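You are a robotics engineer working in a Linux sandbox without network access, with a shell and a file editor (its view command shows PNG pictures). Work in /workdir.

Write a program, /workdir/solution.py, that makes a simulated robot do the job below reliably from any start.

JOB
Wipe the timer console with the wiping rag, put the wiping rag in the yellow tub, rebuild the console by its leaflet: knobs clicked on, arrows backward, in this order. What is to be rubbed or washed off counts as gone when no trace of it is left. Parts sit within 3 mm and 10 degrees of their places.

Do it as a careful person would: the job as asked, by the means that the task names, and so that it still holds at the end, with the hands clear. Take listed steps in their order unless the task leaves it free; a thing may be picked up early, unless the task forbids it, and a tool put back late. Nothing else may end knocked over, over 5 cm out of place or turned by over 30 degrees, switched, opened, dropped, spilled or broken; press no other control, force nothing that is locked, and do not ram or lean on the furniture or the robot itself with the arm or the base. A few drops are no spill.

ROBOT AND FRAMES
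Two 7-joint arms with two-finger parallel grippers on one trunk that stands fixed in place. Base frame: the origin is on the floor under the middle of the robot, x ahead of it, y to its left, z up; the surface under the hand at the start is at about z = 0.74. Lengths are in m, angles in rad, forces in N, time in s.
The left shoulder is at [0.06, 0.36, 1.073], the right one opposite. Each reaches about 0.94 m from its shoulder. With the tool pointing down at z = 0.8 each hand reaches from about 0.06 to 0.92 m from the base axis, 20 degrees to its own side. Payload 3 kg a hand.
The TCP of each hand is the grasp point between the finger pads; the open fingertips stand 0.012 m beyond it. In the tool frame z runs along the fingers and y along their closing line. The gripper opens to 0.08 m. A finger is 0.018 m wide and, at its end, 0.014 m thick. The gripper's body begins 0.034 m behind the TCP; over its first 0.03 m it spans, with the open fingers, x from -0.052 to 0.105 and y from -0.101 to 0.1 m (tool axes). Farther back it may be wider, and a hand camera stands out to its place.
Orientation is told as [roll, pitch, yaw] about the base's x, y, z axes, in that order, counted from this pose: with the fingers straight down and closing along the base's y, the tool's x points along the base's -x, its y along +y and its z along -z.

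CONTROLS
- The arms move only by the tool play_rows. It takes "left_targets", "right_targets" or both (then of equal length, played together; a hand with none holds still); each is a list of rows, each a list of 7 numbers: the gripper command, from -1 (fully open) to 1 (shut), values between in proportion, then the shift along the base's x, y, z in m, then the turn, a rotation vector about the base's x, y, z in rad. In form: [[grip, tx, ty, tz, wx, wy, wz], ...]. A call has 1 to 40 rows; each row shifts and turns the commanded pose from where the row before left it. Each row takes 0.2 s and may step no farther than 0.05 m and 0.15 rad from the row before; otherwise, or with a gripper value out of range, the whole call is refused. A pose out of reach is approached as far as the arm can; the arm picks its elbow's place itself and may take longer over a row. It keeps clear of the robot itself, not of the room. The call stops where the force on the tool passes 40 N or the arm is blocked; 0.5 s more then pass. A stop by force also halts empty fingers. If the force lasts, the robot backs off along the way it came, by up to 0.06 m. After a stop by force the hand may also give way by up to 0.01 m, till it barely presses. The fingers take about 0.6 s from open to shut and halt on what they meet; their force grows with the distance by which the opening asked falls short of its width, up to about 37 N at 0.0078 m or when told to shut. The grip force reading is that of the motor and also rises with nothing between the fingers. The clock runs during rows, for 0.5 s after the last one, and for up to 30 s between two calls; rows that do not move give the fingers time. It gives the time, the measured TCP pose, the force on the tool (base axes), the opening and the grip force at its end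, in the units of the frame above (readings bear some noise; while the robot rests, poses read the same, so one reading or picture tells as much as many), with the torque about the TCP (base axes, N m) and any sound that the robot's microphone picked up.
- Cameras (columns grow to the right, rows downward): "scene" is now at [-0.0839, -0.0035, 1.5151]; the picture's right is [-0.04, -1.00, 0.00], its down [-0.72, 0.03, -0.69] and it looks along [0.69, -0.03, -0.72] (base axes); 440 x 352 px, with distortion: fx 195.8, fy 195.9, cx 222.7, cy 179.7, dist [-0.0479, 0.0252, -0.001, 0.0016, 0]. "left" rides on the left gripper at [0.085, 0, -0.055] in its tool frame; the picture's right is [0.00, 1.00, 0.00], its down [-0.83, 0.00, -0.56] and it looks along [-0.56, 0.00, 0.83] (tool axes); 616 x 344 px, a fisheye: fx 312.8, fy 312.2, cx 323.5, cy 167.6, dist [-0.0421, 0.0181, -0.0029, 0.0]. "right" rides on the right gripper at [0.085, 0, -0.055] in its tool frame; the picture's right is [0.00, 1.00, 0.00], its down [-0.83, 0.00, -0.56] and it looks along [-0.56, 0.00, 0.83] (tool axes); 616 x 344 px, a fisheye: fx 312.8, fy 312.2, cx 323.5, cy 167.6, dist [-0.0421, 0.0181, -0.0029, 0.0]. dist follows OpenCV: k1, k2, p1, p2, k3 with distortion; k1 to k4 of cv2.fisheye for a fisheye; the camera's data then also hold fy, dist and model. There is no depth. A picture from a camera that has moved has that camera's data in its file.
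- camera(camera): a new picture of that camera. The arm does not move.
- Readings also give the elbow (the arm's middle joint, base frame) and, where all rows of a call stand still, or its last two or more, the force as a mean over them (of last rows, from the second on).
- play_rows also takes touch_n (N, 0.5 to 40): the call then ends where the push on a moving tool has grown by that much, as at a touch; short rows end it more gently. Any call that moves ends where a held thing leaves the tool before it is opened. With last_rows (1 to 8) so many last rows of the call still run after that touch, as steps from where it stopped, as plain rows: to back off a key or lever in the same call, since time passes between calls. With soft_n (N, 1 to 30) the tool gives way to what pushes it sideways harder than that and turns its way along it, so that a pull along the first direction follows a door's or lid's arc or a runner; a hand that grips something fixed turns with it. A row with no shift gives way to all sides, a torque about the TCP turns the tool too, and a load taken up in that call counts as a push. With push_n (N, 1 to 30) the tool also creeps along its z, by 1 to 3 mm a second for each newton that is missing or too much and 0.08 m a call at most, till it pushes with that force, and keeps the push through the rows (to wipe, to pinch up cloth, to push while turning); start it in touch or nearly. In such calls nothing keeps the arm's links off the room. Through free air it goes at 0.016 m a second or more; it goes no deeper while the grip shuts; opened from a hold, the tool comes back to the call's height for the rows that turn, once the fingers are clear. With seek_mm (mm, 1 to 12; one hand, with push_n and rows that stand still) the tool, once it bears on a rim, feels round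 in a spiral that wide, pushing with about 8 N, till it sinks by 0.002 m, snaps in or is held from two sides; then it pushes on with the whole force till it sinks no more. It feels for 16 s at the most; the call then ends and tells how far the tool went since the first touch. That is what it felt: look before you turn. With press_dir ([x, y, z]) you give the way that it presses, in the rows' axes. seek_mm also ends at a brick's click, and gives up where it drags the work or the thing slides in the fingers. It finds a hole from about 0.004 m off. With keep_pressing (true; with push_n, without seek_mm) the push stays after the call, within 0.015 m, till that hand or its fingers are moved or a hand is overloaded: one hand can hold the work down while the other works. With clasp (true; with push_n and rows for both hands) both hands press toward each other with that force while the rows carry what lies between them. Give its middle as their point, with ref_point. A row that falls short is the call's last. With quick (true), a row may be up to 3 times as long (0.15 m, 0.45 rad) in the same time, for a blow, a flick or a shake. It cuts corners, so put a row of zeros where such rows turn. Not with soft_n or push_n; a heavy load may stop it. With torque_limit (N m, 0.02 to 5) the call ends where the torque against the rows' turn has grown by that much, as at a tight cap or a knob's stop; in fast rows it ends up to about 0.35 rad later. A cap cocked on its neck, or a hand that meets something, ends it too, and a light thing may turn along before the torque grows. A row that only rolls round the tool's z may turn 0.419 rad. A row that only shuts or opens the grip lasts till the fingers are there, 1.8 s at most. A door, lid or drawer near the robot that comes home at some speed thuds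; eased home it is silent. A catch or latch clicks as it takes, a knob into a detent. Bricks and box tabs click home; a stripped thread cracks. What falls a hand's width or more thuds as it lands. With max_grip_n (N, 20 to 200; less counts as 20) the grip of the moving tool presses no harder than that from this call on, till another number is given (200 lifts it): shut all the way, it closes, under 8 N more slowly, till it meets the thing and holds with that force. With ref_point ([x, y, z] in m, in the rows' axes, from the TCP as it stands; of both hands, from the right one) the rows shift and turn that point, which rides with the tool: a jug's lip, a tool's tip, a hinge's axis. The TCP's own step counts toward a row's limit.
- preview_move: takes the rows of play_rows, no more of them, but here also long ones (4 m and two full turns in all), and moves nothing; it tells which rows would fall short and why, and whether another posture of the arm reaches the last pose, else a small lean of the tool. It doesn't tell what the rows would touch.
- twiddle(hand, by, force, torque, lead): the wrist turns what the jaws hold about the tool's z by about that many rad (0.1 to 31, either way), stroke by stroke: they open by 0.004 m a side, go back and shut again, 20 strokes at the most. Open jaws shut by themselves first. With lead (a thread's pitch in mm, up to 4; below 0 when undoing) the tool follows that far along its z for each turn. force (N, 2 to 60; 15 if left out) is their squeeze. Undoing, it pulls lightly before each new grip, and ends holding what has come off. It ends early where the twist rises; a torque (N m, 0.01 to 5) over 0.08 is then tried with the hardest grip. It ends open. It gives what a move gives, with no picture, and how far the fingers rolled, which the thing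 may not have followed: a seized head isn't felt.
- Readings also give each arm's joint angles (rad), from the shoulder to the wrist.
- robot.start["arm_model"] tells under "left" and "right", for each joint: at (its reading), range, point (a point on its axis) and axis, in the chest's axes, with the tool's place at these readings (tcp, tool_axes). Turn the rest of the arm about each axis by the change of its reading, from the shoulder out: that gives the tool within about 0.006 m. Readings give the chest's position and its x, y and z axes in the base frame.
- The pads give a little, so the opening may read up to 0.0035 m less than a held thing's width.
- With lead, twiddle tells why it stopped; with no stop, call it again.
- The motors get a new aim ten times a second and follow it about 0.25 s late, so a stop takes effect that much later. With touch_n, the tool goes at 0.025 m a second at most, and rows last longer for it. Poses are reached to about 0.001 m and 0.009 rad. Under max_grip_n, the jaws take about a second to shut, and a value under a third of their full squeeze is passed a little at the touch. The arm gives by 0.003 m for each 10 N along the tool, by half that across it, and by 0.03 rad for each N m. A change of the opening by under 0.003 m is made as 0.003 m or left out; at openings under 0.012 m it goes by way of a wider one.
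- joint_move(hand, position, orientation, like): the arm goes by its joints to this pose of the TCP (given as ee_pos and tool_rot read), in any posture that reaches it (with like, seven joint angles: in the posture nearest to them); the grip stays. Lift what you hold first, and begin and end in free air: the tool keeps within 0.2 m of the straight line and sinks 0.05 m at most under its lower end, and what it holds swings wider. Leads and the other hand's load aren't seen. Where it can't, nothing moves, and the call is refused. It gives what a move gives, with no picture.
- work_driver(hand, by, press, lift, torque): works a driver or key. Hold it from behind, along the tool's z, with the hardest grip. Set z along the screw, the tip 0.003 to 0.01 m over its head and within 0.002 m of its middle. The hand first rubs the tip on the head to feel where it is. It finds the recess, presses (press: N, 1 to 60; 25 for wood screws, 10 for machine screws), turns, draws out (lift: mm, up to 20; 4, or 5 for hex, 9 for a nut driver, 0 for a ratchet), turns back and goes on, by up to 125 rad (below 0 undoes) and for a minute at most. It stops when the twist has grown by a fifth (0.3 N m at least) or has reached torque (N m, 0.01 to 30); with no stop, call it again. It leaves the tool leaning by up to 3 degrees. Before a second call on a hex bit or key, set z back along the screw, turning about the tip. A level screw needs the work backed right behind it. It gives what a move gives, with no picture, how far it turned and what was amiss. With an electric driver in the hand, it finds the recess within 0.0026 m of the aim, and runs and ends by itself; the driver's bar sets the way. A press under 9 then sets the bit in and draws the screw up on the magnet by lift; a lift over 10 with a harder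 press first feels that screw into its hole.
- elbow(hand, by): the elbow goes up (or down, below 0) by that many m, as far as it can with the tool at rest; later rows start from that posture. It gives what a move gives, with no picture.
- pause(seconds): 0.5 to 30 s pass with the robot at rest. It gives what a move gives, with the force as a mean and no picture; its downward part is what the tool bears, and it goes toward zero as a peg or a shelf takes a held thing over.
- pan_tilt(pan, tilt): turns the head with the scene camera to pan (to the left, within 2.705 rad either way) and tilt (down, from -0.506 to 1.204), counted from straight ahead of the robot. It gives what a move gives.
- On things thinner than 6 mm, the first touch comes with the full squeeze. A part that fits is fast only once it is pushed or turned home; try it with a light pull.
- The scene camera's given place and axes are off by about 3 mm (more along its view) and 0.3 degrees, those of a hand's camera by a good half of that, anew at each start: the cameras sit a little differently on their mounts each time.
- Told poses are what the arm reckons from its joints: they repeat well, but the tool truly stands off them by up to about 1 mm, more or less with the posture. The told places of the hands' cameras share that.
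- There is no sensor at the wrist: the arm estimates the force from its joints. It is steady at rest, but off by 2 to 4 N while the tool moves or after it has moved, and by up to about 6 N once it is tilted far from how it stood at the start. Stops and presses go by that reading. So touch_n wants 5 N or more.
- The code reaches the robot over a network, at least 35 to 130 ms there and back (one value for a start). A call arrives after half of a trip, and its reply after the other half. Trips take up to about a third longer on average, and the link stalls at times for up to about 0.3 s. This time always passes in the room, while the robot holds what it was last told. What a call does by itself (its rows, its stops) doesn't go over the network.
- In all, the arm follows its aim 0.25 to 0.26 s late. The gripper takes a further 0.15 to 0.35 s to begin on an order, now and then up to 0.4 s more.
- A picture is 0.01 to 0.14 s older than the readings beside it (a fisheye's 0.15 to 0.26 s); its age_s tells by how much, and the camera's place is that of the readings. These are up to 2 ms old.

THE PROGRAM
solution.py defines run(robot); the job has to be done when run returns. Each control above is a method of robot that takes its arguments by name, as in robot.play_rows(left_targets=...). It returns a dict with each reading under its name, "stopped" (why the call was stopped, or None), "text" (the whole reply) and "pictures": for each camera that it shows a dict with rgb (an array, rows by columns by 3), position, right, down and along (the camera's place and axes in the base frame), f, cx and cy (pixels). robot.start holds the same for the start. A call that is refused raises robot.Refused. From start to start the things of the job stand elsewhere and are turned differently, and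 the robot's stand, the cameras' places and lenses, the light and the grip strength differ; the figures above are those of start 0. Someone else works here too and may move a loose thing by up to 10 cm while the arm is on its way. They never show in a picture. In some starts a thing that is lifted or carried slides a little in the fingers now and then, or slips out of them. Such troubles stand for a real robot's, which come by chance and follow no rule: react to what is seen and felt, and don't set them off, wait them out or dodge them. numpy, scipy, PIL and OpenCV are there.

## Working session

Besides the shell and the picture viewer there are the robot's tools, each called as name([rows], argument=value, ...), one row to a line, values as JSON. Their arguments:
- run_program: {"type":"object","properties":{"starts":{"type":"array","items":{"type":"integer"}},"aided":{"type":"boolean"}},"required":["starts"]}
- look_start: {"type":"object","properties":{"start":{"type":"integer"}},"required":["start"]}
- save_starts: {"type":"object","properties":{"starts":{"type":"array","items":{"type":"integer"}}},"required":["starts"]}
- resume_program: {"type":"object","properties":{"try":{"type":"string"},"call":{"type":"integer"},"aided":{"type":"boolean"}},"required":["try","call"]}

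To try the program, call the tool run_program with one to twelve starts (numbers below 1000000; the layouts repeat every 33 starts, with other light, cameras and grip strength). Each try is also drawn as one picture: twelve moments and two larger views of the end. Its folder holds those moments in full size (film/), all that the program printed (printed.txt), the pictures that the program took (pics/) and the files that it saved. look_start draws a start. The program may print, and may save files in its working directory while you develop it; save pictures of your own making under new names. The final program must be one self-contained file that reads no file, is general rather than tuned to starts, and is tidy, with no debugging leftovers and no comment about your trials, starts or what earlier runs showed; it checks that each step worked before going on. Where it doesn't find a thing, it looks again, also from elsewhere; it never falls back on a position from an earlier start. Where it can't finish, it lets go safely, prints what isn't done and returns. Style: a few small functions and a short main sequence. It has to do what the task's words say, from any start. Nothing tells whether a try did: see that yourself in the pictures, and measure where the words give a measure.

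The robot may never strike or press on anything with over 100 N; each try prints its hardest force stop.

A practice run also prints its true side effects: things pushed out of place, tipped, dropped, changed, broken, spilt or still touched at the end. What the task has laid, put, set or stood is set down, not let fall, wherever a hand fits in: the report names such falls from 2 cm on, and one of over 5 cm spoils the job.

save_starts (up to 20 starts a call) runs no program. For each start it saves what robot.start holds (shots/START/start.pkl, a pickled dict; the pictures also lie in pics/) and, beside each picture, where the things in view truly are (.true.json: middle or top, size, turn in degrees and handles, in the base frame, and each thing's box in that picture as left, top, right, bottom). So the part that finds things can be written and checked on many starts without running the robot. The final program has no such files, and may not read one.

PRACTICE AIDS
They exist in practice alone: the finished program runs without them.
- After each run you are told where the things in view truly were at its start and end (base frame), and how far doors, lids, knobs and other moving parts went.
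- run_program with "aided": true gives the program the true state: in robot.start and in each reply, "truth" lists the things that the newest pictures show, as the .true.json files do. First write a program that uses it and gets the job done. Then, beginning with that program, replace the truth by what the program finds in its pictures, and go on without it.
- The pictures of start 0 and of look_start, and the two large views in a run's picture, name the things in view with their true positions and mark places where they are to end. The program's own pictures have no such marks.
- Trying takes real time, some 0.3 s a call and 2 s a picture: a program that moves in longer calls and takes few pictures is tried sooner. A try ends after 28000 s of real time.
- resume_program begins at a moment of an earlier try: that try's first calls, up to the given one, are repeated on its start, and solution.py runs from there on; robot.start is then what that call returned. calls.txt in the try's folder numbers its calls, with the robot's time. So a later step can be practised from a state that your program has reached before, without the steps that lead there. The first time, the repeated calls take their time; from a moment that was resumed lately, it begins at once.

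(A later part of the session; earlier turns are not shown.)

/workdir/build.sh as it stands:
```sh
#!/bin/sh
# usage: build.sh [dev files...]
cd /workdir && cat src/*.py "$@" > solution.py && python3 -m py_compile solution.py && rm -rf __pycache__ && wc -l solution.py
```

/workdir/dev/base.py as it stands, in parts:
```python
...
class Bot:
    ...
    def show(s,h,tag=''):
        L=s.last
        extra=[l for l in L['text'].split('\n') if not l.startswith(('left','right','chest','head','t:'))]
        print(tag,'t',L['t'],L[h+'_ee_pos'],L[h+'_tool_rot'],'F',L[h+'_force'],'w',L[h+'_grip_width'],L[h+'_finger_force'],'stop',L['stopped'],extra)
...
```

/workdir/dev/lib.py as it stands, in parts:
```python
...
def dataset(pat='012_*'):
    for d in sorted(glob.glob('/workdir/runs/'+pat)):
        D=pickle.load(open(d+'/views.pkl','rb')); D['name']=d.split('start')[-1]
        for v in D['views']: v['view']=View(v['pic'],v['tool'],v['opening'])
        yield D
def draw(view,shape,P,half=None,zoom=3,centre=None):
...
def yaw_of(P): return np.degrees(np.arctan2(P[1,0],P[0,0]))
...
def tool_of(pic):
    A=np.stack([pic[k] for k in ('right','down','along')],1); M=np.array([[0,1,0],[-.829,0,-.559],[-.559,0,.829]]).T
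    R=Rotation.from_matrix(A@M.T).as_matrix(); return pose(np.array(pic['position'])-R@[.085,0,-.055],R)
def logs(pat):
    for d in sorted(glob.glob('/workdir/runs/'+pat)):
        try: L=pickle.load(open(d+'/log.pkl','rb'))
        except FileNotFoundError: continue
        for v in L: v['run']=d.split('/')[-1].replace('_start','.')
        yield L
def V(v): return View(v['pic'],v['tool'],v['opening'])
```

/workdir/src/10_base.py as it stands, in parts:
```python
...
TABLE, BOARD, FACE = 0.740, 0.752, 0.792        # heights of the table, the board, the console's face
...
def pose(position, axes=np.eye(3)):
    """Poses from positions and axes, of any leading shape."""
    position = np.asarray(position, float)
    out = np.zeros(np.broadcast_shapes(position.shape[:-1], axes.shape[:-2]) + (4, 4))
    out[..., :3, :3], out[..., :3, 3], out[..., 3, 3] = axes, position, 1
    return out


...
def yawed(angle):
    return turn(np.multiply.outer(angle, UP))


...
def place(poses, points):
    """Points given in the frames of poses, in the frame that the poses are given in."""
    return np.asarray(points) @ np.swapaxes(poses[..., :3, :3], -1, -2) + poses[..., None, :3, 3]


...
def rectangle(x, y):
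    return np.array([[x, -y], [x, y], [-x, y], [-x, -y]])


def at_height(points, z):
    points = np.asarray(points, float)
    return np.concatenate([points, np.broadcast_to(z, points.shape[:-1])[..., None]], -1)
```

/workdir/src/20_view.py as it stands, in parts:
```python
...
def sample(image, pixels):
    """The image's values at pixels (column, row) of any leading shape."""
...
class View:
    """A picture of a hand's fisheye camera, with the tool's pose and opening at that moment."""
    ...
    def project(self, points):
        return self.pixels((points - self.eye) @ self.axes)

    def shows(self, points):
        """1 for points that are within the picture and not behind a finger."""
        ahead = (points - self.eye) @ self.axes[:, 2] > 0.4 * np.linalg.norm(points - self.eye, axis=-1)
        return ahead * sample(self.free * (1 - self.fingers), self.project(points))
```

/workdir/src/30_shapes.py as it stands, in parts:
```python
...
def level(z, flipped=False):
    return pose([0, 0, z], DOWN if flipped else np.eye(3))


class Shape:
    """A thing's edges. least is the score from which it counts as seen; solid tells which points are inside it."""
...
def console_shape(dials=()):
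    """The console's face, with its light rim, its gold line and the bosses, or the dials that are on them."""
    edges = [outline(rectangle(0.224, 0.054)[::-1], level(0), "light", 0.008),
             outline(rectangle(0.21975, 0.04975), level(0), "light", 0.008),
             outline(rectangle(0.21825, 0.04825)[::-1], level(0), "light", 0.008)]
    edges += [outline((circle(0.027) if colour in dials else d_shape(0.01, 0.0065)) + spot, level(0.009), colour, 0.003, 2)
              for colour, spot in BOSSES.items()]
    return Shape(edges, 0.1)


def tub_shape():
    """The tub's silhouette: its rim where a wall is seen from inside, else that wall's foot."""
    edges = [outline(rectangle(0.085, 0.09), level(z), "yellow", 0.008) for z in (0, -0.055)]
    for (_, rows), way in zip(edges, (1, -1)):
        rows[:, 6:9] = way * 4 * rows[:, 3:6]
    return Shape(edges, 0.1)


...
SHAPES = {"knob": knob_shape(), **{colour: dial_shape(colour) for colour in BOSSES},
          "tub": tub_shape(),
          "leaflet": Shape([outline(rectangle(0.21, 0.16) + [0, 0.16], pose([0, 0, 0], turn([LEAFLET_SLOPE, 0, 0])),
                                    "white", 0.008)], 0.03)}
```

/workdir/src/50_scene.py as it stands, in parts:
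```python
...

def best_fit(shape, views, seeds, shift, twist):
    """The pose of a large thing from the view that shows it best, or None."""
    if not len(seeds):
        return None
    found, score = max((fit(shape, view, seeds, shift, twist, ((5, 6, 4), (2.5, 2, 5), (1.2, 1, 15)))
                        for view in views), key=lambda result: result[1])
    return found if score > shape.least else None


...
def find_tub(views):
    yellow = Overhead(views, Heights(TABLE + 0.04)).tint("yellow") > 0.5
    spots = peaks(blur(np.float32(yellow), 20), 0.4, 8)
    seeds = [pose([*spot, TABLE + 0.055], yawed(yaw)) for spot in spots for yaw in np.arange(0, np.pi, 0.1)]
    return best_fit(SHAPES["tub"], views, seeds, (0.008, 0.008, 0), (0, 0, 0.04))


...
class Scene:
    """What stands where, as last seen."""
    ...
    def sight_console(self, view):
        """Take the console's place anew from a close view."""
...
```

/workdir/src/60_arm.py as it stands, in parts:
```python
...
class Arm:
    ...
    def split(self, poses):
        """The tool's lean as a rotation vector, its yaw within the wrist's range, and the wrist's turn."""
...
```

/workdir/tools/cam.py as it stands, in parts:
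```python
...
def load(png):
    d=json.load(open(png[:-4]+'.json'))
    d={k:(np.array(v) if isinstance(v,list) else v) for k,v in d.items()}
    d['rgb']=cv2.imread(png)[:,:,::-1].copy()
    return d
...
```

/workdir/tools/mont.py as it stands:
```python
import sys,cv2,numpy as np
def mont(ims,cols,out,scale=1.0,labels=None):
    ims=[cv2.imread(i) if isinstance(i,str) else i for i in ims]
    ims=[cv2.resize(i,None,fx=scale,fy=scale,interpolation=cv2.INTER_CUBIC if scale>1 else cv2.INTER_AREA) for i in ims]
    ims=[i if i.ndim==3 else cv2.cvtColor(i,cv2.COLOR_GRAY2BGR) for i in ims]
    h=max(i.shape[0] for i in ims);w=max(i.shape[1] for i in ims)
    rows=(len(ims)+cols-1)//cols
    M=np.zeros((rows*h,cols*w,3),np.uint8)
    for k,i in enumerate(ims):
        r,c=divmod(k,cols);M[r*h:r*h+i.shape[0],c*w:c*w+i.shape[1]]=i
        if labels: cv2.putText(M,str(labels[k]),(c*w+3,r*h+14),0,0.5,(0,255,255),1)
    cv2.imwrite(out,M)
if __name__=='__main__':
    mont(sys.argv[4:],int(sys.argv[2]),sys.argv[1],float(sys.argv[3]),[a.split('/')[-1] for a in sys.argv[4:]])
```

View /workdir/v/p.png

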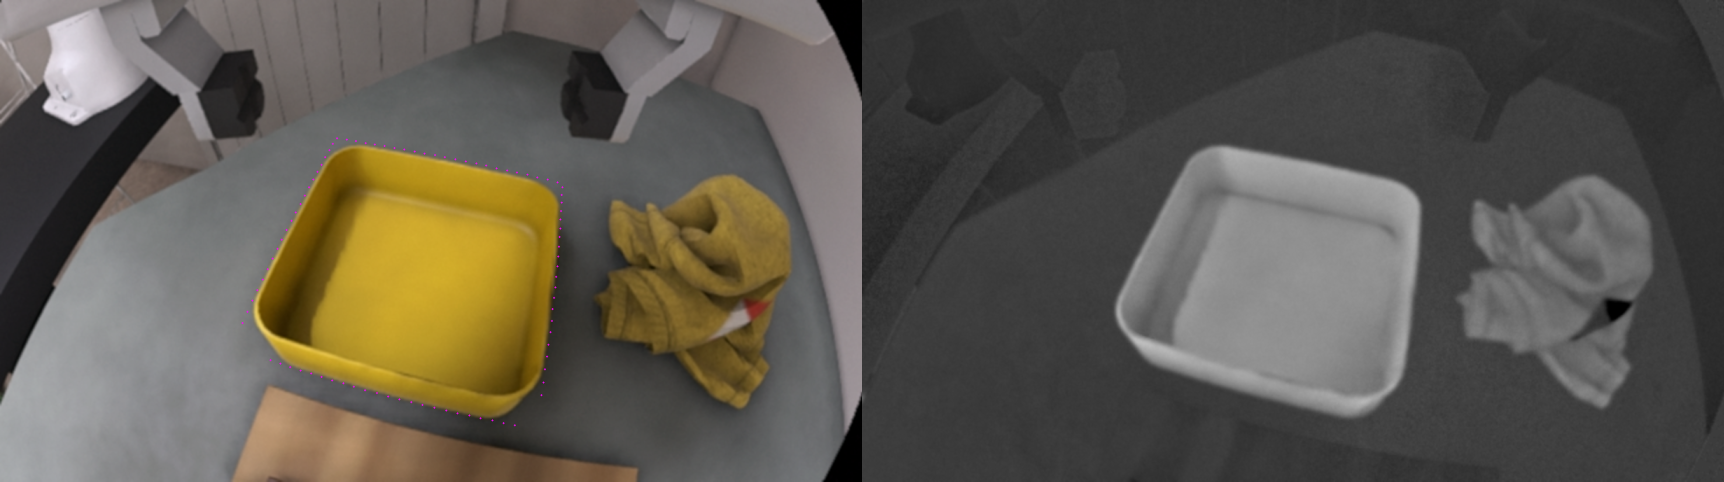

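```bash
cd /workdir && python3 - <<'E'
p='src/50_scene.py'; s=open(p).read()
s=s.replace("def best_fit(shape, views, seeds, shift, twist):","def best_fit(shape, views, seeds, shift, twist, spread=1.2):").replace("((5, 6, 4), (2.5, 2, 5), (1.2, 1, 15))","((5, 6, 4), (2.5, 2, 5), (spread, 1, 15))")
s=s.replace("(0.008, 0.008, 0), (0, 0, 0.04))","(0.008, 0.008, 0), (0, 0, 0.04), 2.5)")
open(p,'w').write(s)
p='src/30_shapes.py'; s=open(p).read()
s=s.replace('rectangle(0.085, 0.09), level(z)','rectangle(0.084, 0.089), level(z)').replace("return Shape(edges, 0.1)\n\n\ndef attitudes","return Shape(edges, 0.12)\n\n\ndef attitudes")
open(p,'w').write(s)
E
cd dev && python3 - <<'E'
from lib import *
L=next(logs('013*'))
for v in L:
    SCORES.clear(); t=find_tub([V(v)]); print(v['n'],SCORES,None if t is None else np.round(t[:2,3],3))
for D in dataset():
    SCORES.clear(); t=find_tub([v['view'] for v in D['views'][:5]]); T=[x for x in D['truth'] if x['name']=='yellow tub'][0]; print(D['name'],SCORES,np.round((t[:2,3]-T['centre'][:2])*1000),round((yaw_of(t)-T['yaw']+90)%180-90))
E
cd .. && ./build.sh dev/hook.py
```

```text
3 [0.17] [0.589 0.153]
5 [0.217] [0.591 0.151]
8 [0.212] [0.59  0.152]
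10 [0.069] None
12 [0.222] [0.591 0.152]
16 [0.107] None
30 [0.132] [0.59  0.155]
35 [0.19] [0.593 0.154]
38 [0.194, 0.176, 0.221, 0.225, 0.05] [ 1. -2.] 0
39 [0.208, 0.171, 0.221, 0.221, 0.048] [3. 3.] 0
50 [0.245, 0.167, 0.203, 0.218, 0.049] [ 1. -5.] 0
54 [0.245, 0.184, 0.167, 0.14, 0.002] [-4.  1.] 0
58 [0.151, 0.177, 0.163, 0.235, 0.125] [-3.  3.] 0
62 [0.186, 0.209, 0.223, 0.227, 0.052] [ 0. -1.] 0
64 [0.161, 0.211, 0.163, 0.208, 0.095] [0. 1.] 0
66 [0.205, 0.139, 0.222, 0.235, 0.085] [-2.  2.] 0
1227 solution.py
```

run_program(starts=[44], aided=true)

```text
start 44: the program ran to its end; ended at 296 s after 196 calls; force stops 0; side effects: none; picture: runs/014_start44/film.png
truly, at the start (base frame, m): wiping rag middle [0.62, 0.372, 0.756], its own corners [[0.69, 0.347, 0.742], [0.693, 0.425, 0.755], [0.551, 0.394, 0.741], [0.644, 0.382, 0.76]], 23% lying open; timer console middle [0.59, -0.25, 0.785], turned -90.0 degrees; rag tub top [0.592, 0.155, 0.744], turned -90.0 degrees; blue dial middle [0.761, -0.109, 0.756], turned 72.0 degrees; green dial middle [0.715, -0.017, 0.756], turned 37.0 degrees; red dial middle [0.723, -0.325, 0.756], turned -70.0 degrees; timer knob middle [0.699, -0.217, 0.763], turned -124.0 degrees; timer knob middle [0.69, -0.431, 0.763], turned 10.0 degrees; timer knob middle [0.747, -0.522, 0.763], turned -103.0 degrees; yellow tub middle [0.592, 0.155, 0.767], turned -90.0 degrees; console parts board middle [0.645, -0.25, 0.753], turned -90.0 degrees; console leaflet middle [0.915, -0.269, 0.873], turned -89.0 degrees
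truly, at the end (base frame, m): wiping rag middle [0.595, 0.156, 0.764], its own corners [[0.639, 0.1, 0.745], [0.66, 0.176, 0.76], [0.609, 0.176, 0.745], [0.617, 0.155, 0.779]], 18% lying open; timer console middle [0.591, -0.25, 0.785], turned -90.0 degrees; rag tub top [0.592, 0.155, 0.744], turned -90.0 degrees; blue dial middle [0.597, -0.206, 0.796], turned -94.0 degrees; green dial middle [0.597, -0.291, 0.796], turned -90.0 degrees; red dial middle [0.597, -0.376, 0.796], turned -89.0 degrees; timer knob middle [0.597, -0.205, 0.812], turned -90.0 degrees; timer knob middle [0.597, -0.29, 0.812], turned -90.0 degrees; timer knob middle [0.597, -0.375, 0.812], turned -90.0 degrees; door middle [0.15, 0.822, 0.999], turned to 0.0 degrees (shut 0.0, open 100.0)
truly, parts that move: door turns from 0 (shut) to 100 (open) degrees: 0 at the start, 0 to 0 on the way, 0 at the end
 r {'touch_n': 8} [0.6897, -0.4314, 0.7727] F [0.5, -0.8, -0.3] w 0.046 
#165 GRIP right knob [0.6896, -0.4315, 0.7726] yaw 8 pitch 10 roll -0 w 0.0304 slant 10
#167 console [0.193] [0.588, -0.25, 0.79] yaw -90 tilt 0 | err [-1.9, -0.3, -1.9] yaw 0 truetilt 0
#167 in_hand knob [0.039] moved [-2.5, -0.6, 2.3] [0.596, -0.294, 0.868] yaw -90 tilt 2 | err [-1.0, -1.4, -3.8] yaw -1 truetilt 0
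#167 aim green [0.5947, -0.2887, 0.8232] yaw -90 pitch 12 roll -0
 #169 t255 r {'touch_n': 8} [0.5947, -0.289, 0.8319] F [0.4, 0.5, -0.7] w 0.0304 stopped in row 6 (right hand): the force on the tool changed by as much as was asked; the commanded pose now l
 #170 t259 r {'push_n': 10, 'seek_mm': 4} [0.5956, -0.2905, 0.8235] F [-0.5, 2.2, 1.0] w 0.0304 stopped in row 8 (right hand): it sank and bears again, or is held from two sides; the commanded pose is now t the right tool went since the first touch: [0.001, -0.0018, -0.0082]
 #171 t261 r {'push_n': 30} [0.5961, -0.2901, 0.8219] F [-11.1, 3.4, 29.7] w 0.0304  heard: snap
#175 console [0.262] [0.589, -0.25, 0.79] yaw -90 tilt 0 | err [-2.3, -0.1, -1.9] yaw -0 truetilt 0
#175 seated knob green True [0.262, 0.136] [0.595, -0.29, 0.81] yaw -90 tilt 0 | err [-2.3, -0.1, -1.9] yaw -0 truetilt 0
#178 locate knob [0.157] [0.697, -0.217, 0.763] yaw -124 tilt 0 | err [-2.1, 0.3, 0.0] yaw -0 truetilt 0
#181 locate knob [0.138] [0.698, -0.217, 0.763] yaw -124 tilt 0 | err [-0.8, 0.1, 0.0] yaw -0 truetilt 0
 #185 t278 r {'touch_n': 8} [0.6978, -0.2173, 0.7729] F [0.1, 0.9, 1.7] w 0.0439 
#186 GRIP right knob [0.6978, -0.2174, 0.7729] yaw -27 pitch 0 roll 0 w 0.0115 slant -0
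#188 console [0.362] [0.59, -0.251, 0.79] yaw -90 tilt 0 | err [-0.7, -1.3, -2.2] yaw 0 truetilt 0
#188 in_hand knob [0.084] moved [-1.7, -1.2, 2.7] [0.597, -0.206, 0.867] yaw -90 tilt 0 | err [0.7, -0.0, -2.4] yaw -1 truetilt 0
#188 aim blue [0.5945, -0.2051, 0.8215] yaw 0 pitch -0 roll 0
 #190 t285 r {'touch_n': 8} [0.5947, -0.2047, 0.8234] F [1.7, 0.2, 1.1] w 0.0115 stopped in row 7 (right hand): the force on the tool changed by as much as was asked; the commanded pose now l
 #191 t288 r {'push_n': 30} [0.595, -0.2048, 0.8221] F [-7.1, -4.0, 29.3] w 0.0115  heard: snap
#195 console [0.316] [0.59, -0.251, 0.79] yaw -90 tilt 0 | err [-0.6, -1.1, -2.5] yaw -0 truetilt 0
#195 seated knob blue False [0.316, 0.18] [0.596, -0.206, 0.81] yaw -90 tilt 0 | err [-0.6, -1.1, -2.5] yaw -0 truetilt 0
NOT SEATED? knob blue
Done.
calls 196 pictures 40 lowest elbow 1.15 cpu 24
```

```bash
cd /workdir && cut -c1-210 runs/014_start44/printed.txt | sed 's/stopped in row/row/; s/the force on the tool changed by as much as was asked.*/TOUCH/' | head -90
```

```text
#12 tub [0.171, 0.216, 0.21, 0.068, 0.217] [0.589 0.154]
#12 survey True [0.588, -0.251, 0.792] yaw -90 tilt 0 | err [-1.9, -0.6, 0.0] yaw 0 truetilt 0 {'red': [[0.72, -0.33]], 'green': [[0.71, -0.02]], 'blue': [[0.76, -0.11]], 'knob': [[0.74, -0.53], [0.69, -0.44], 
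 #18 t28 l {'touch_n': 6} [0.6285, 0.3663, 0.7562] F [-0.4, -0.6, 1.1] w 0.08 row 11 (left hand): TOUCH
#19 GRIP left rag [0.6291, 0.3665, 0.7576] yaw -30 pitch -1 roll 0 w 0.0069 slant 180
 #23 t41 l {'touch_n': 6} [0.5885, -0.1007, 0.8107] F [-1.2, -0.9, 2.0] w 0.0067 row 9 (left hand): TOUCH
 #24 t50 l {'push_n': 6} [0.5798, -0.1079, 0.8088] F [0.2, -2.3, 4.8] w 0.0067 
 #25 t58 l {'push_n': 6} [0.6316, -0.1056, 0.8086] F [0.2, 2.3, 5.5] w 0.0067 
 #26 t60 l {'push_n': 6} [0.6311, -0.1625, 0.8084] F [-1.1, 1.1, 6.7] w 0.0067 
#30 console [0.355] [0.59, -0.25, 0.789] yaw -90 tilt 0 | err [-0.1, -0.2, -2.5] yaw -0 truetilt 0
#30 dusty False
#34 tub [0.042] None
 #38 t79 l {'touch_n': 6} [0.589, 0.1539, 0.7783] F [-0.4, -0.9, 1.3] w 0.0053 
#52 tub [0.041, 0.031, 0.177, 0.057, 0.04] [0.592 0.15 ]
#52 survey True [0.588, -0.252, 0.792] yaw -90 tilt 0 | err [-1.5, -2.0, 0.0] yaw -0 truetilt 0 {'red': [[0.72, -0.33]], 'green': [[0.71, -0.02]], 'blue': [[0.76, -0.11]], 'knob': [[0.74, -0.53], [0.69, -0.44],
#55 locate red [0.19] [0.722, -0.327, 0.756] yaw -70 tilt 0 | err [-0.8, -2.1, 0.5] yaw 0 truetilt 0
#58 locate red [0.159, 0.104] [0.724, -0.325, 0.756] yaw -70 tilt 0 | err [0.6, 0.3, 0.5] yaw 0 truetilt 0
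 #63 t113 r {'touch_n': 8} [0.7237, -0.3249, 0.7652] F [-1.0, 0.0, -0.1] w 0.0759 
#64 GRIP right red [0.7237, -0.3248, 0.7652] yaw 28 pitch -0 roll -0 w 0.0524 slant -0
#66 console [0.353] [0.591, -0.251, 0.79] yaw -90 tilt 0 | err [0.6, -1.1, -2.4] yaw 0 truetilt 0
#66 in_hand red [0.087] moved [-0.6, -0.8, 3.3] [0.595, -0.379, 0.854] yaw -91 tilt 0 | err [1.8, 0.4, -3.4] yaw -0 truetilt 0
#66 aim red [0.5963, -0.3754, 0.8064] yaw 9 pitch 0 roll -0
 #68 t120 r {'touch_n': 8} [0.5959, -0.3748, 0.8051] F [-0.3, 0.5, 0.2] w 0.0522 row 7 (right hand): TOUCH
#72 console [0.382] [0.59, -0.251, 0.79] yaw -90 tilt 0 | err [-0.2, -1.2, -1.9] yaw -0 truetilt 0
#72 seated red red True [0.382, 0.17] [0.596, -0.376, 0.795] yaw -90 tilt 0 | err [0.7, -0.2, -1.4] yaw -1 truetilt 0
#75 locate green [0.18] [0.716, -0.017, 0.756] yaw 36 tilt 0 | err [0.8, -0.4, 0.5] yaw -1 truetilt 0
#78 locate green [0.169] [0.716, -0.017, 0.756] yaw 37 tilt 0 | err [0.6, 0.3, 0.5] yaw -0 truetilt 0
 #82 t135 r {'touch_n': 8} [0.7156, -0.0173, 0.7657] F [0.8, 0.0, 0.1] w 0.0759 
#83 GRIP right green [0.7156, -0.0175, 0.7655] yaw 66 pitch -0 roll 0 w 0.0529 slant 0
#85 console [0.171] [0.589, -0.251, 0.79] yaw -90 tilt 0 | err [-1.0, -1.0, -1.7] yaw -0 truetilt 0
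#85 in_hand green [0.013] moved [0.0, 0.0, 0.0] [0.596, -0.291, 0.854] yaw -90 tilt 0 | err [-0.3, 0.9, 0.2] yaw -1 truetilt 1
#85 aim green [0.5947, -0.2911, 0.8038] yaw -60 pitch 0 roll 0
 #87 t145 r {'touch_n': 8} [0.5952, -0.2901, 0.8053] F [0.3, 1.4, 1.5] w 0.0529 row 7 (right hand): TOUCH
#91 console [0.221] [0.588, -0.251, 0.79] yaw -90 tilt 0 | err [-1.5, -1.2, -2.2] yaw -0 truetilt 0
#91 seated green green True [0.221, 0.076] [0.594, -0.291, 0.794] yaw -90 tilt 0 | err [-1.7, -0.2, -1.7] yaw -0 truetilt 0
#94 locate blue [0.228] [0.759, -0.11, 0.756] yaw 72 tilt 0 | err [-1.7, -1.0, 0.5] yaw -0 truetilt 0
#97 locate blue [0.195] [0.76, -0.11, 0.756] yaw 73 tilt 0 | err [-0.5, -0.9, 0.5] yaw 1 truetilt 0
 #102 t162 r {'touch_n': 8} [0.76, -0.1095, 0.7657] F [-0.9, 0.4, -0.6] w 0.0759 
#103 GRIP right blue [0.76, -0.1096, 0.7656] yaw 13 pitch 0 roll -0 w 0.0529 slant -0
#105 console [0.291] [0.588, -0.249, 0.791] yaw -90 tilt 0 | err [-1.8, 1.4, -1.5] yaw -0 truetilt 0
#105 in_hand blue [0.07] moved [-3.0, -0.9, 3.9] [0.591, -0.208, 0.849] yaw -100 tilt 0 | err [-2.5, 0.1, -2.6] yaw 0 truetilt 1
#105 aim blue None
 #109 t175 r {'touch_n': 6} [0.401, -0.1006, 0.7546] F [0.9, 1.1, 1.5] w 0.0517 row 6 (right hand): TOUCH
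#112 SET DOWN [0.4006, -0.1003, 0.8045] yaw -150 pitch 0 roll -0 tilt 1
#115 locate blue [0.202] [0.401, -0.101, 0.744] yaw -102 tilt 0 | err [0.2, 0.5, 0.5] yaw 0 truetilt 0
#118 locate blue [0.17] [0.401, -0.101, 0.744] yaw -102 tilt 0 | err [-0.0, 1.0, 0.5] yaw -0 truetilt 0
 #122 t192 r {'touch_n': 8} [0.4008, -0.1007, 0.7534] F [-0.2, 1.0, -0.3] w 0.0759 
#123 GRIP right blue [0.4009, -0.1006, 0.7536] yaw 85 pitch 0 roll 0 w 0.0524 slant -0
#125 console [0.175] [0.59, -0.25, 0.79] yaw -90 tilt 0 | err [-0.2, -0.1, -1.8] yaw -0 truetilt 0
#125 in_hand blue [0.093] moved [-0.7, -0.8, 3.0] [0.595, -0.203, 0.851] yaw -88 tilt 1 | err [0.4, 2.6, -2.7] yaw 2 truetilt 0
#125 aim blue [0.5953, -0.2058, 0.8067] yaw 96 pitch 1 roll 0
 #127 t199 r {'touch_n': 8} [0.5954, -0.2047, 0.8131] F [-0.1, 0.8, -0.8] w 0.0524 row 6 (right hand): TOUCH
 #128 t202 r {'push_n': 8, 'seek_mm': 4} [0.5952, -0.2042, 0.8055] F [0.1, 0.6, 0.3] w 0.0522 row 8 (right hand): it sank and bears again, or is held from two sides; the commanded pose is now t the r
#132 console [0.274] [0.59, -0.25, 0.79] yaw -90 tilt 0 | err [-0.1, 0.2, -1.7] yaw -0 truetilt 0
#132 seated blue blue True [0.274, 0.199] [0.596, -0.205, 0.795] yaw -90 tilt 0 | err [0.0, 1.1, -1.2] yaw 4 truetilt 0
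#135 locate knob [0.149] [0.747, -0.523, 0.763] yaw -102 tilt 0 | err [0.3, -0.5, 0.0] yaw 1 truetilt 0
#138 locate knob [0.144] [0.747, -0.522, 0.763] yaw -103 tilt 0 | err [-0.4, -0.2, 0.0] yaw 0 truetilt 0
 #143 t219 r {'touch_n': 8} [0.7466, -0.5225, 0.7724] F [0.7, 0.1, 0.6] w 0.0439 
#144 GRIP right knob [0.7469, -0.5225, 0.7725] yaw -5 pitch 0 roll -0 w 0.0115 slant -0
#146 console [0.404] [0.59, -0.252, 0.79] yaw -90 tilt 0 | err [0.1, -1.6, -1.8] yaw -0 truetilt 0
#146 in_hand knob [0.087] moved [-1.8, -1.1, 2.8] [0.596, -0.376, 0.867] yaw -90 tilt 0 | err [1.4, -0.1, -2.0] yaw -0 truetilt 0
#146 aim red [0.594, -0.3755, 0.8221] yaw -0 pitch -0 roll 0
 #148 t227 r {'touch_n': 8} [0.5948, -0.3752, 0.8235] F [0.5, 0.6, 1.1] w 0.0115 row 7 (right hand): TOUCH
 #149 t229 r {'push_n': 30} [0.5955, -0.3747, 0.8217] F [-9.7, 3.0, 28.8] w 0.0115  heard: snap
#153 console [0.362] [0.59, -0.252, 0.79] yaw -90 tilt 0 | err [0.1, -1.6, -2.1] yaw 0 truetilt 0
#153 seated knob red True [0.362, 0.164] [0.596, -0.377, 0.81] yaw -90 tilt 0 | err [-0.8, -1.6, -2.1] yaw 0 truetilt 0
#156 locate knob [0.167] [0.69, -0.432, 0.763] yaw 9 tilt 0 | err [-0.3, -0.6, 0.0] yaw -1 truetilt 0
#159 locate knob [0.147] [0.69, -0.432, 0.763] yaw 8 tilt 0 | err [-0.4, -0.5, 0.0] yaw -2 truetilt 0
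 #164 t246 r {'touch_n': 8} [0.6897, -0.4314, 0.7727] F [0.5, -0.8, -0.3] w 0.046 
#165 GRIP right knob [0.6896, -0.4315, 0.7726] yaw 8 pitch 10 roll -0 w 0.0304 slant 10
#167 console [0.193] [0.588, -0.25, 0.79] yaw -90 tilt 0 | err [-1.9, -0.3, -1.9] yaw 0 truetilt 0
#167 in_hand knob [0.039] moved [-2.5, -0.6, 2.3] [0.596, -0.294, 0.868] yaw -90 tilt 2 | err [-1.0, -1.4, -3.8] yaw -1 truetilt 0
#167 aim green [0.5947, -0.2887, 0.8232] yaw -90 pitch 12 roll -0
 #169 t255 r {'touch_n': 8} [0.5947, -0.289, 0.8319] F [0.4, 0.5, -0.7] w 0.0304 row 6 (right hand): TOUCH
 #170 t259 r {'push_n': 10, 'seek_mm': 4} [0.5956, -0.2905, 0.8235] F [-0.5, 2.2, 1.0] w 0.0304 row 8 (right hand): it sank and bears again, or is held from two sides; the commanded pose is now t the
 #171 t261 r {'push_n': 30} [0.5961, -0.2901, 0.8219] F [-11.1, 3.4, 29.7] w 0.0304  heard: snap
#175 console [0.262] [0.589, -0.25, 0.79] yaw -90 tilt 0 | err [-2.3, -0.1, -1.9] yaw -0 truetilt 0
#175 seated knob green True [0.262, 0.136] [0.595, -0.29, 0.81] yaw -90 tilt 0 | err [-2.3, -0.1, -1.9] yaw -0 truetilt 0
#178 locate knob [0.157] [0.697, -0.217, 0.763] yaw -124 tilt 0 | err [-2.1, 0.3, 0.0] yaw -0 truetilt 0
#181 locate knob [0.138] [0.698, -0.217, 0.763] yaw -124 tilt 0 | err [-0.8, 0.1, 0.0] yaw -0 truetilt 0
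 #185 t278 r {'touch_n': 8} [0.6978, -0.2173, 0.7729] F [0.1, 0.9, 1.7] w 0.0439 
#186 GRIP right knob [0.6978, -0.2174, 0.7729] yaw -27 pitch 0 roll 0 w 0.0115 slant -0
#188 console [0.362] [0.59, -0.251, 0.79] yaw -90 tilt 0 | err [-0.7, -1.3, -2.2] yaw 0 truetilt 0
#188 in_hand knob [0.084] moved [-1.7, -1.2, 2.7] [0.597, -0.206, 0.867] yaw -90 tilt 0 | err [0.7, -0.0, -2.4] yaw -1 truetilt 0
#188 aim blue [0.5945, -0.2051, 0.8215] yaw 0 pitch -0 roll 0
 #190 t285 r {'touch_n': 8} [0.5947, -0.2047, 0.8234] F [1.7, 0.2, 1.1] w 0.0115 row 7 (right hand): TOUCH
 #191 t288 r {'push_n': 30} [0.595, -0.2048, 0.8221] F [-7.1, -4.0, 29.3] w 0.0115  heard: snap
#195 console [0.316] [0.59, -0.251, 0.79] yaw -90 tilt 0 | err [-0.6, -1.1, -2.5] yaw -0 truetilt 0
#195 seated knob blue False [0.316, 0.18] [0.596, -0.206, 0.81] yaw -90 tilt 0 | err [-0.6, -1.1, -2.5] yaw -0 truetilt 0
NOT SEATED? knob blue
Done.
```

View /workdir/runs/014_start44/film.png

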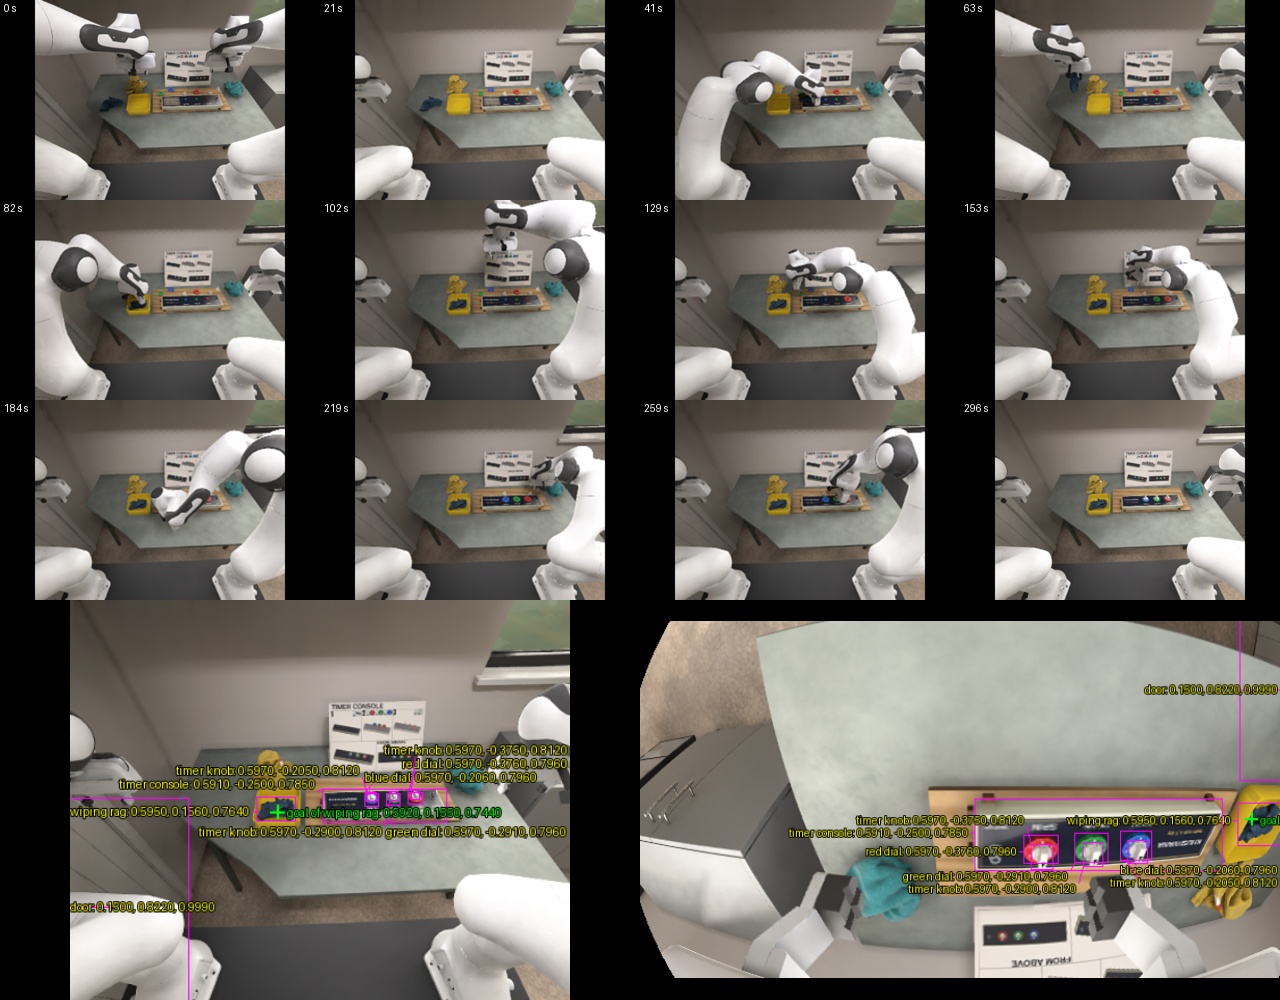

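```bash
cd /workdir/dev && cat > show.py <<'E'
# usage: show.py RUNPAT n1 n2 ... : pictures with the fitted models
from lib import *
ims=[];lab=[]
for L in logs(sys.argv[1]):
    for v in L:
        if str(v['n']) not in sys.argv[2:]: continue
        w=V(v); sh=[];ps=[]
        if 'console' in v: sh.append(console_shape(v['dials'])); ps.append(v['console'])
        if v.get('locate') and v['locate'][2] is not None: sh.append(SHAPES[v['locate'][0]]); ps.append(v['locate'][2])
        if v['holds'] in SHAPES: sh.append(SHAPES[v['holds']]); ps.append(v['tool']@v.get('inhand',v['held']))
        ims.append(draw(w,sh,ps,None,2)); lab.append(f"{v['run']} #{v['n']}")
c=2 if len(ims)<=6 else 3
mont(ims,c,'/workdir/v/p.png',1.3/c,lab)
E
python3 show.py '014*' 34 85 91 105 167 195
```

```text
(no output)
```

View /workdir/v/p.png

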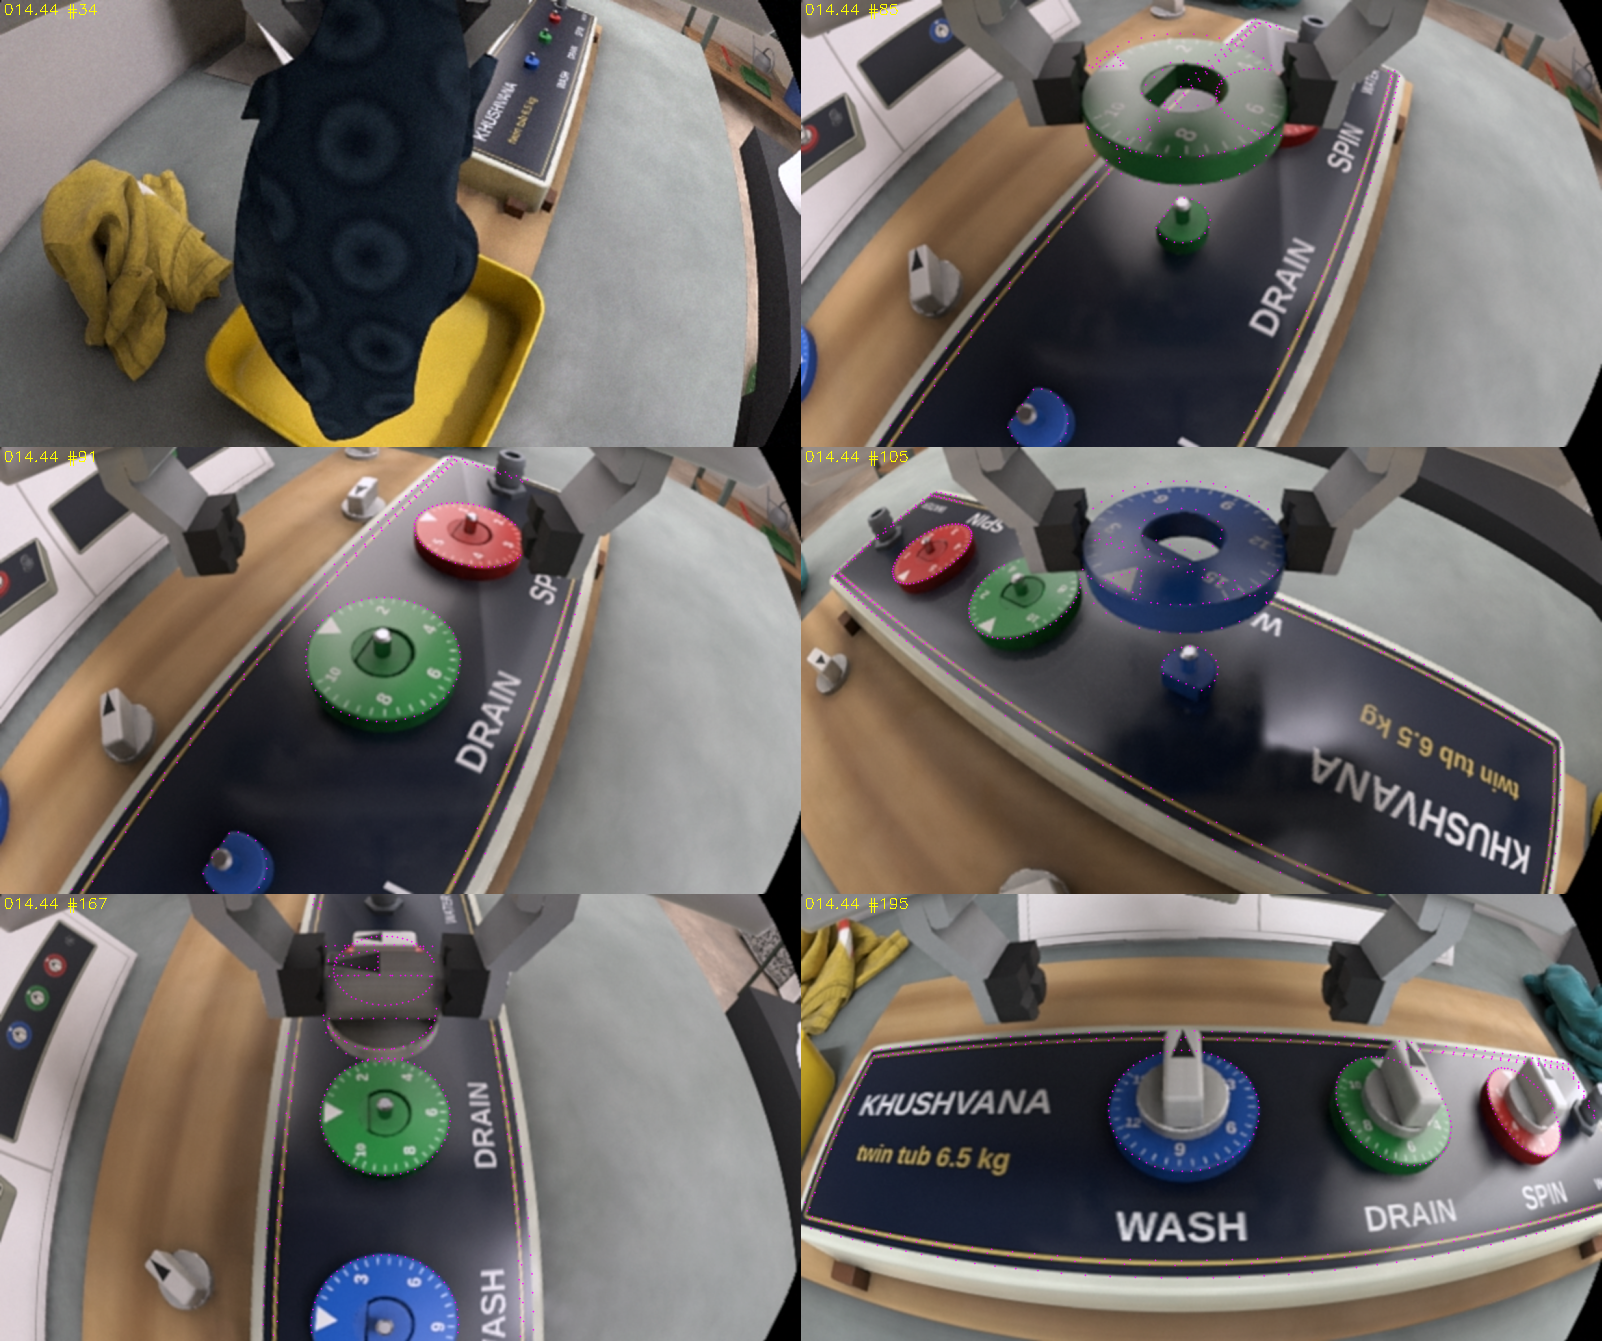

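```bash
cd /workdir/dev && ls ../runs/007_start0 | tr '\n' ' ' && cat > t9.py <<'E'
from lib import *
def face(v,C):
    g=np.moveaxis(np.mgrid[0.06:-0.06:-0.001,-0.23:-0.05:0.001],0,-1)[...,::-1]
    P=place(C,at_height(g.reshape(-1,2),0)).reshape(g.shape[:2]+(3,))
    return sample(v.image,v.project(P)),v.shows(P)
items=[]
for f in sorted(glob.glob('/workdir/runs/007_start0/look*.pkl'),key=lambda f:int(f.split('look')[-1][:-4])):
    r=pickle.load(open(f,'rb'))
    if 'right' in r['pictures']:
        pic=r['pictures']['right']; items.append((f.split('/')[-1],View(pic,tool_of(pic),0.08),pose([.59,-.3,FACE],yawed(-np.pi/2))))
items=items[:1]+items[-2:]
for L in logs('014*'):
    for v in L:
        if v['n'] in (12,30,105): items.append((v['n'],V(v),pose([.59,-.25,FACE],yawed(-np.pi/2))))
for D in dataset():
    if D['name'] in ('38','58','64','50'):
        t=[t for t in D['truth'] if t['name']=='timer console'][0]
        items.append((D['name'],D['views'][3]['view'],pose([*t['centre'][:2],FACE],yawed(np.radians(t['yaw'])))))
ims=[];lab=[]
for n,v,C in items:
    S=Scene(); S.console=C
    try: S.sight_console(v)
    except Failed: pass
    im,ok=face(v,S.console); r,g,b=np.moveaxis(im,2,0)
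    w=(r-b)/(r+b+0.05)
    ims+=[np.uint8(np.clip(im[...,::-1]*330,0,255)),cv2.applyColorMap(np.uint8(np.clip(w*500+128,0,255)),cv2.COLORMAP_JET)]; lab+=[n,'']
mont(ims,6,'/workdir/v/p.png',1.6,lab)
E
python3 t9.py
```

```text
calls.txt film film.png look1.pkl look10.pkl look11.pkl look12.pkl look13.pkl look14.pkl look15.pkl look16.pkl look2.pkl look3.pkl look4.pkl look5.pkl look6.pkl look7.pkl look8.pkl look9.pkl pics printed.txt solution.py 
```

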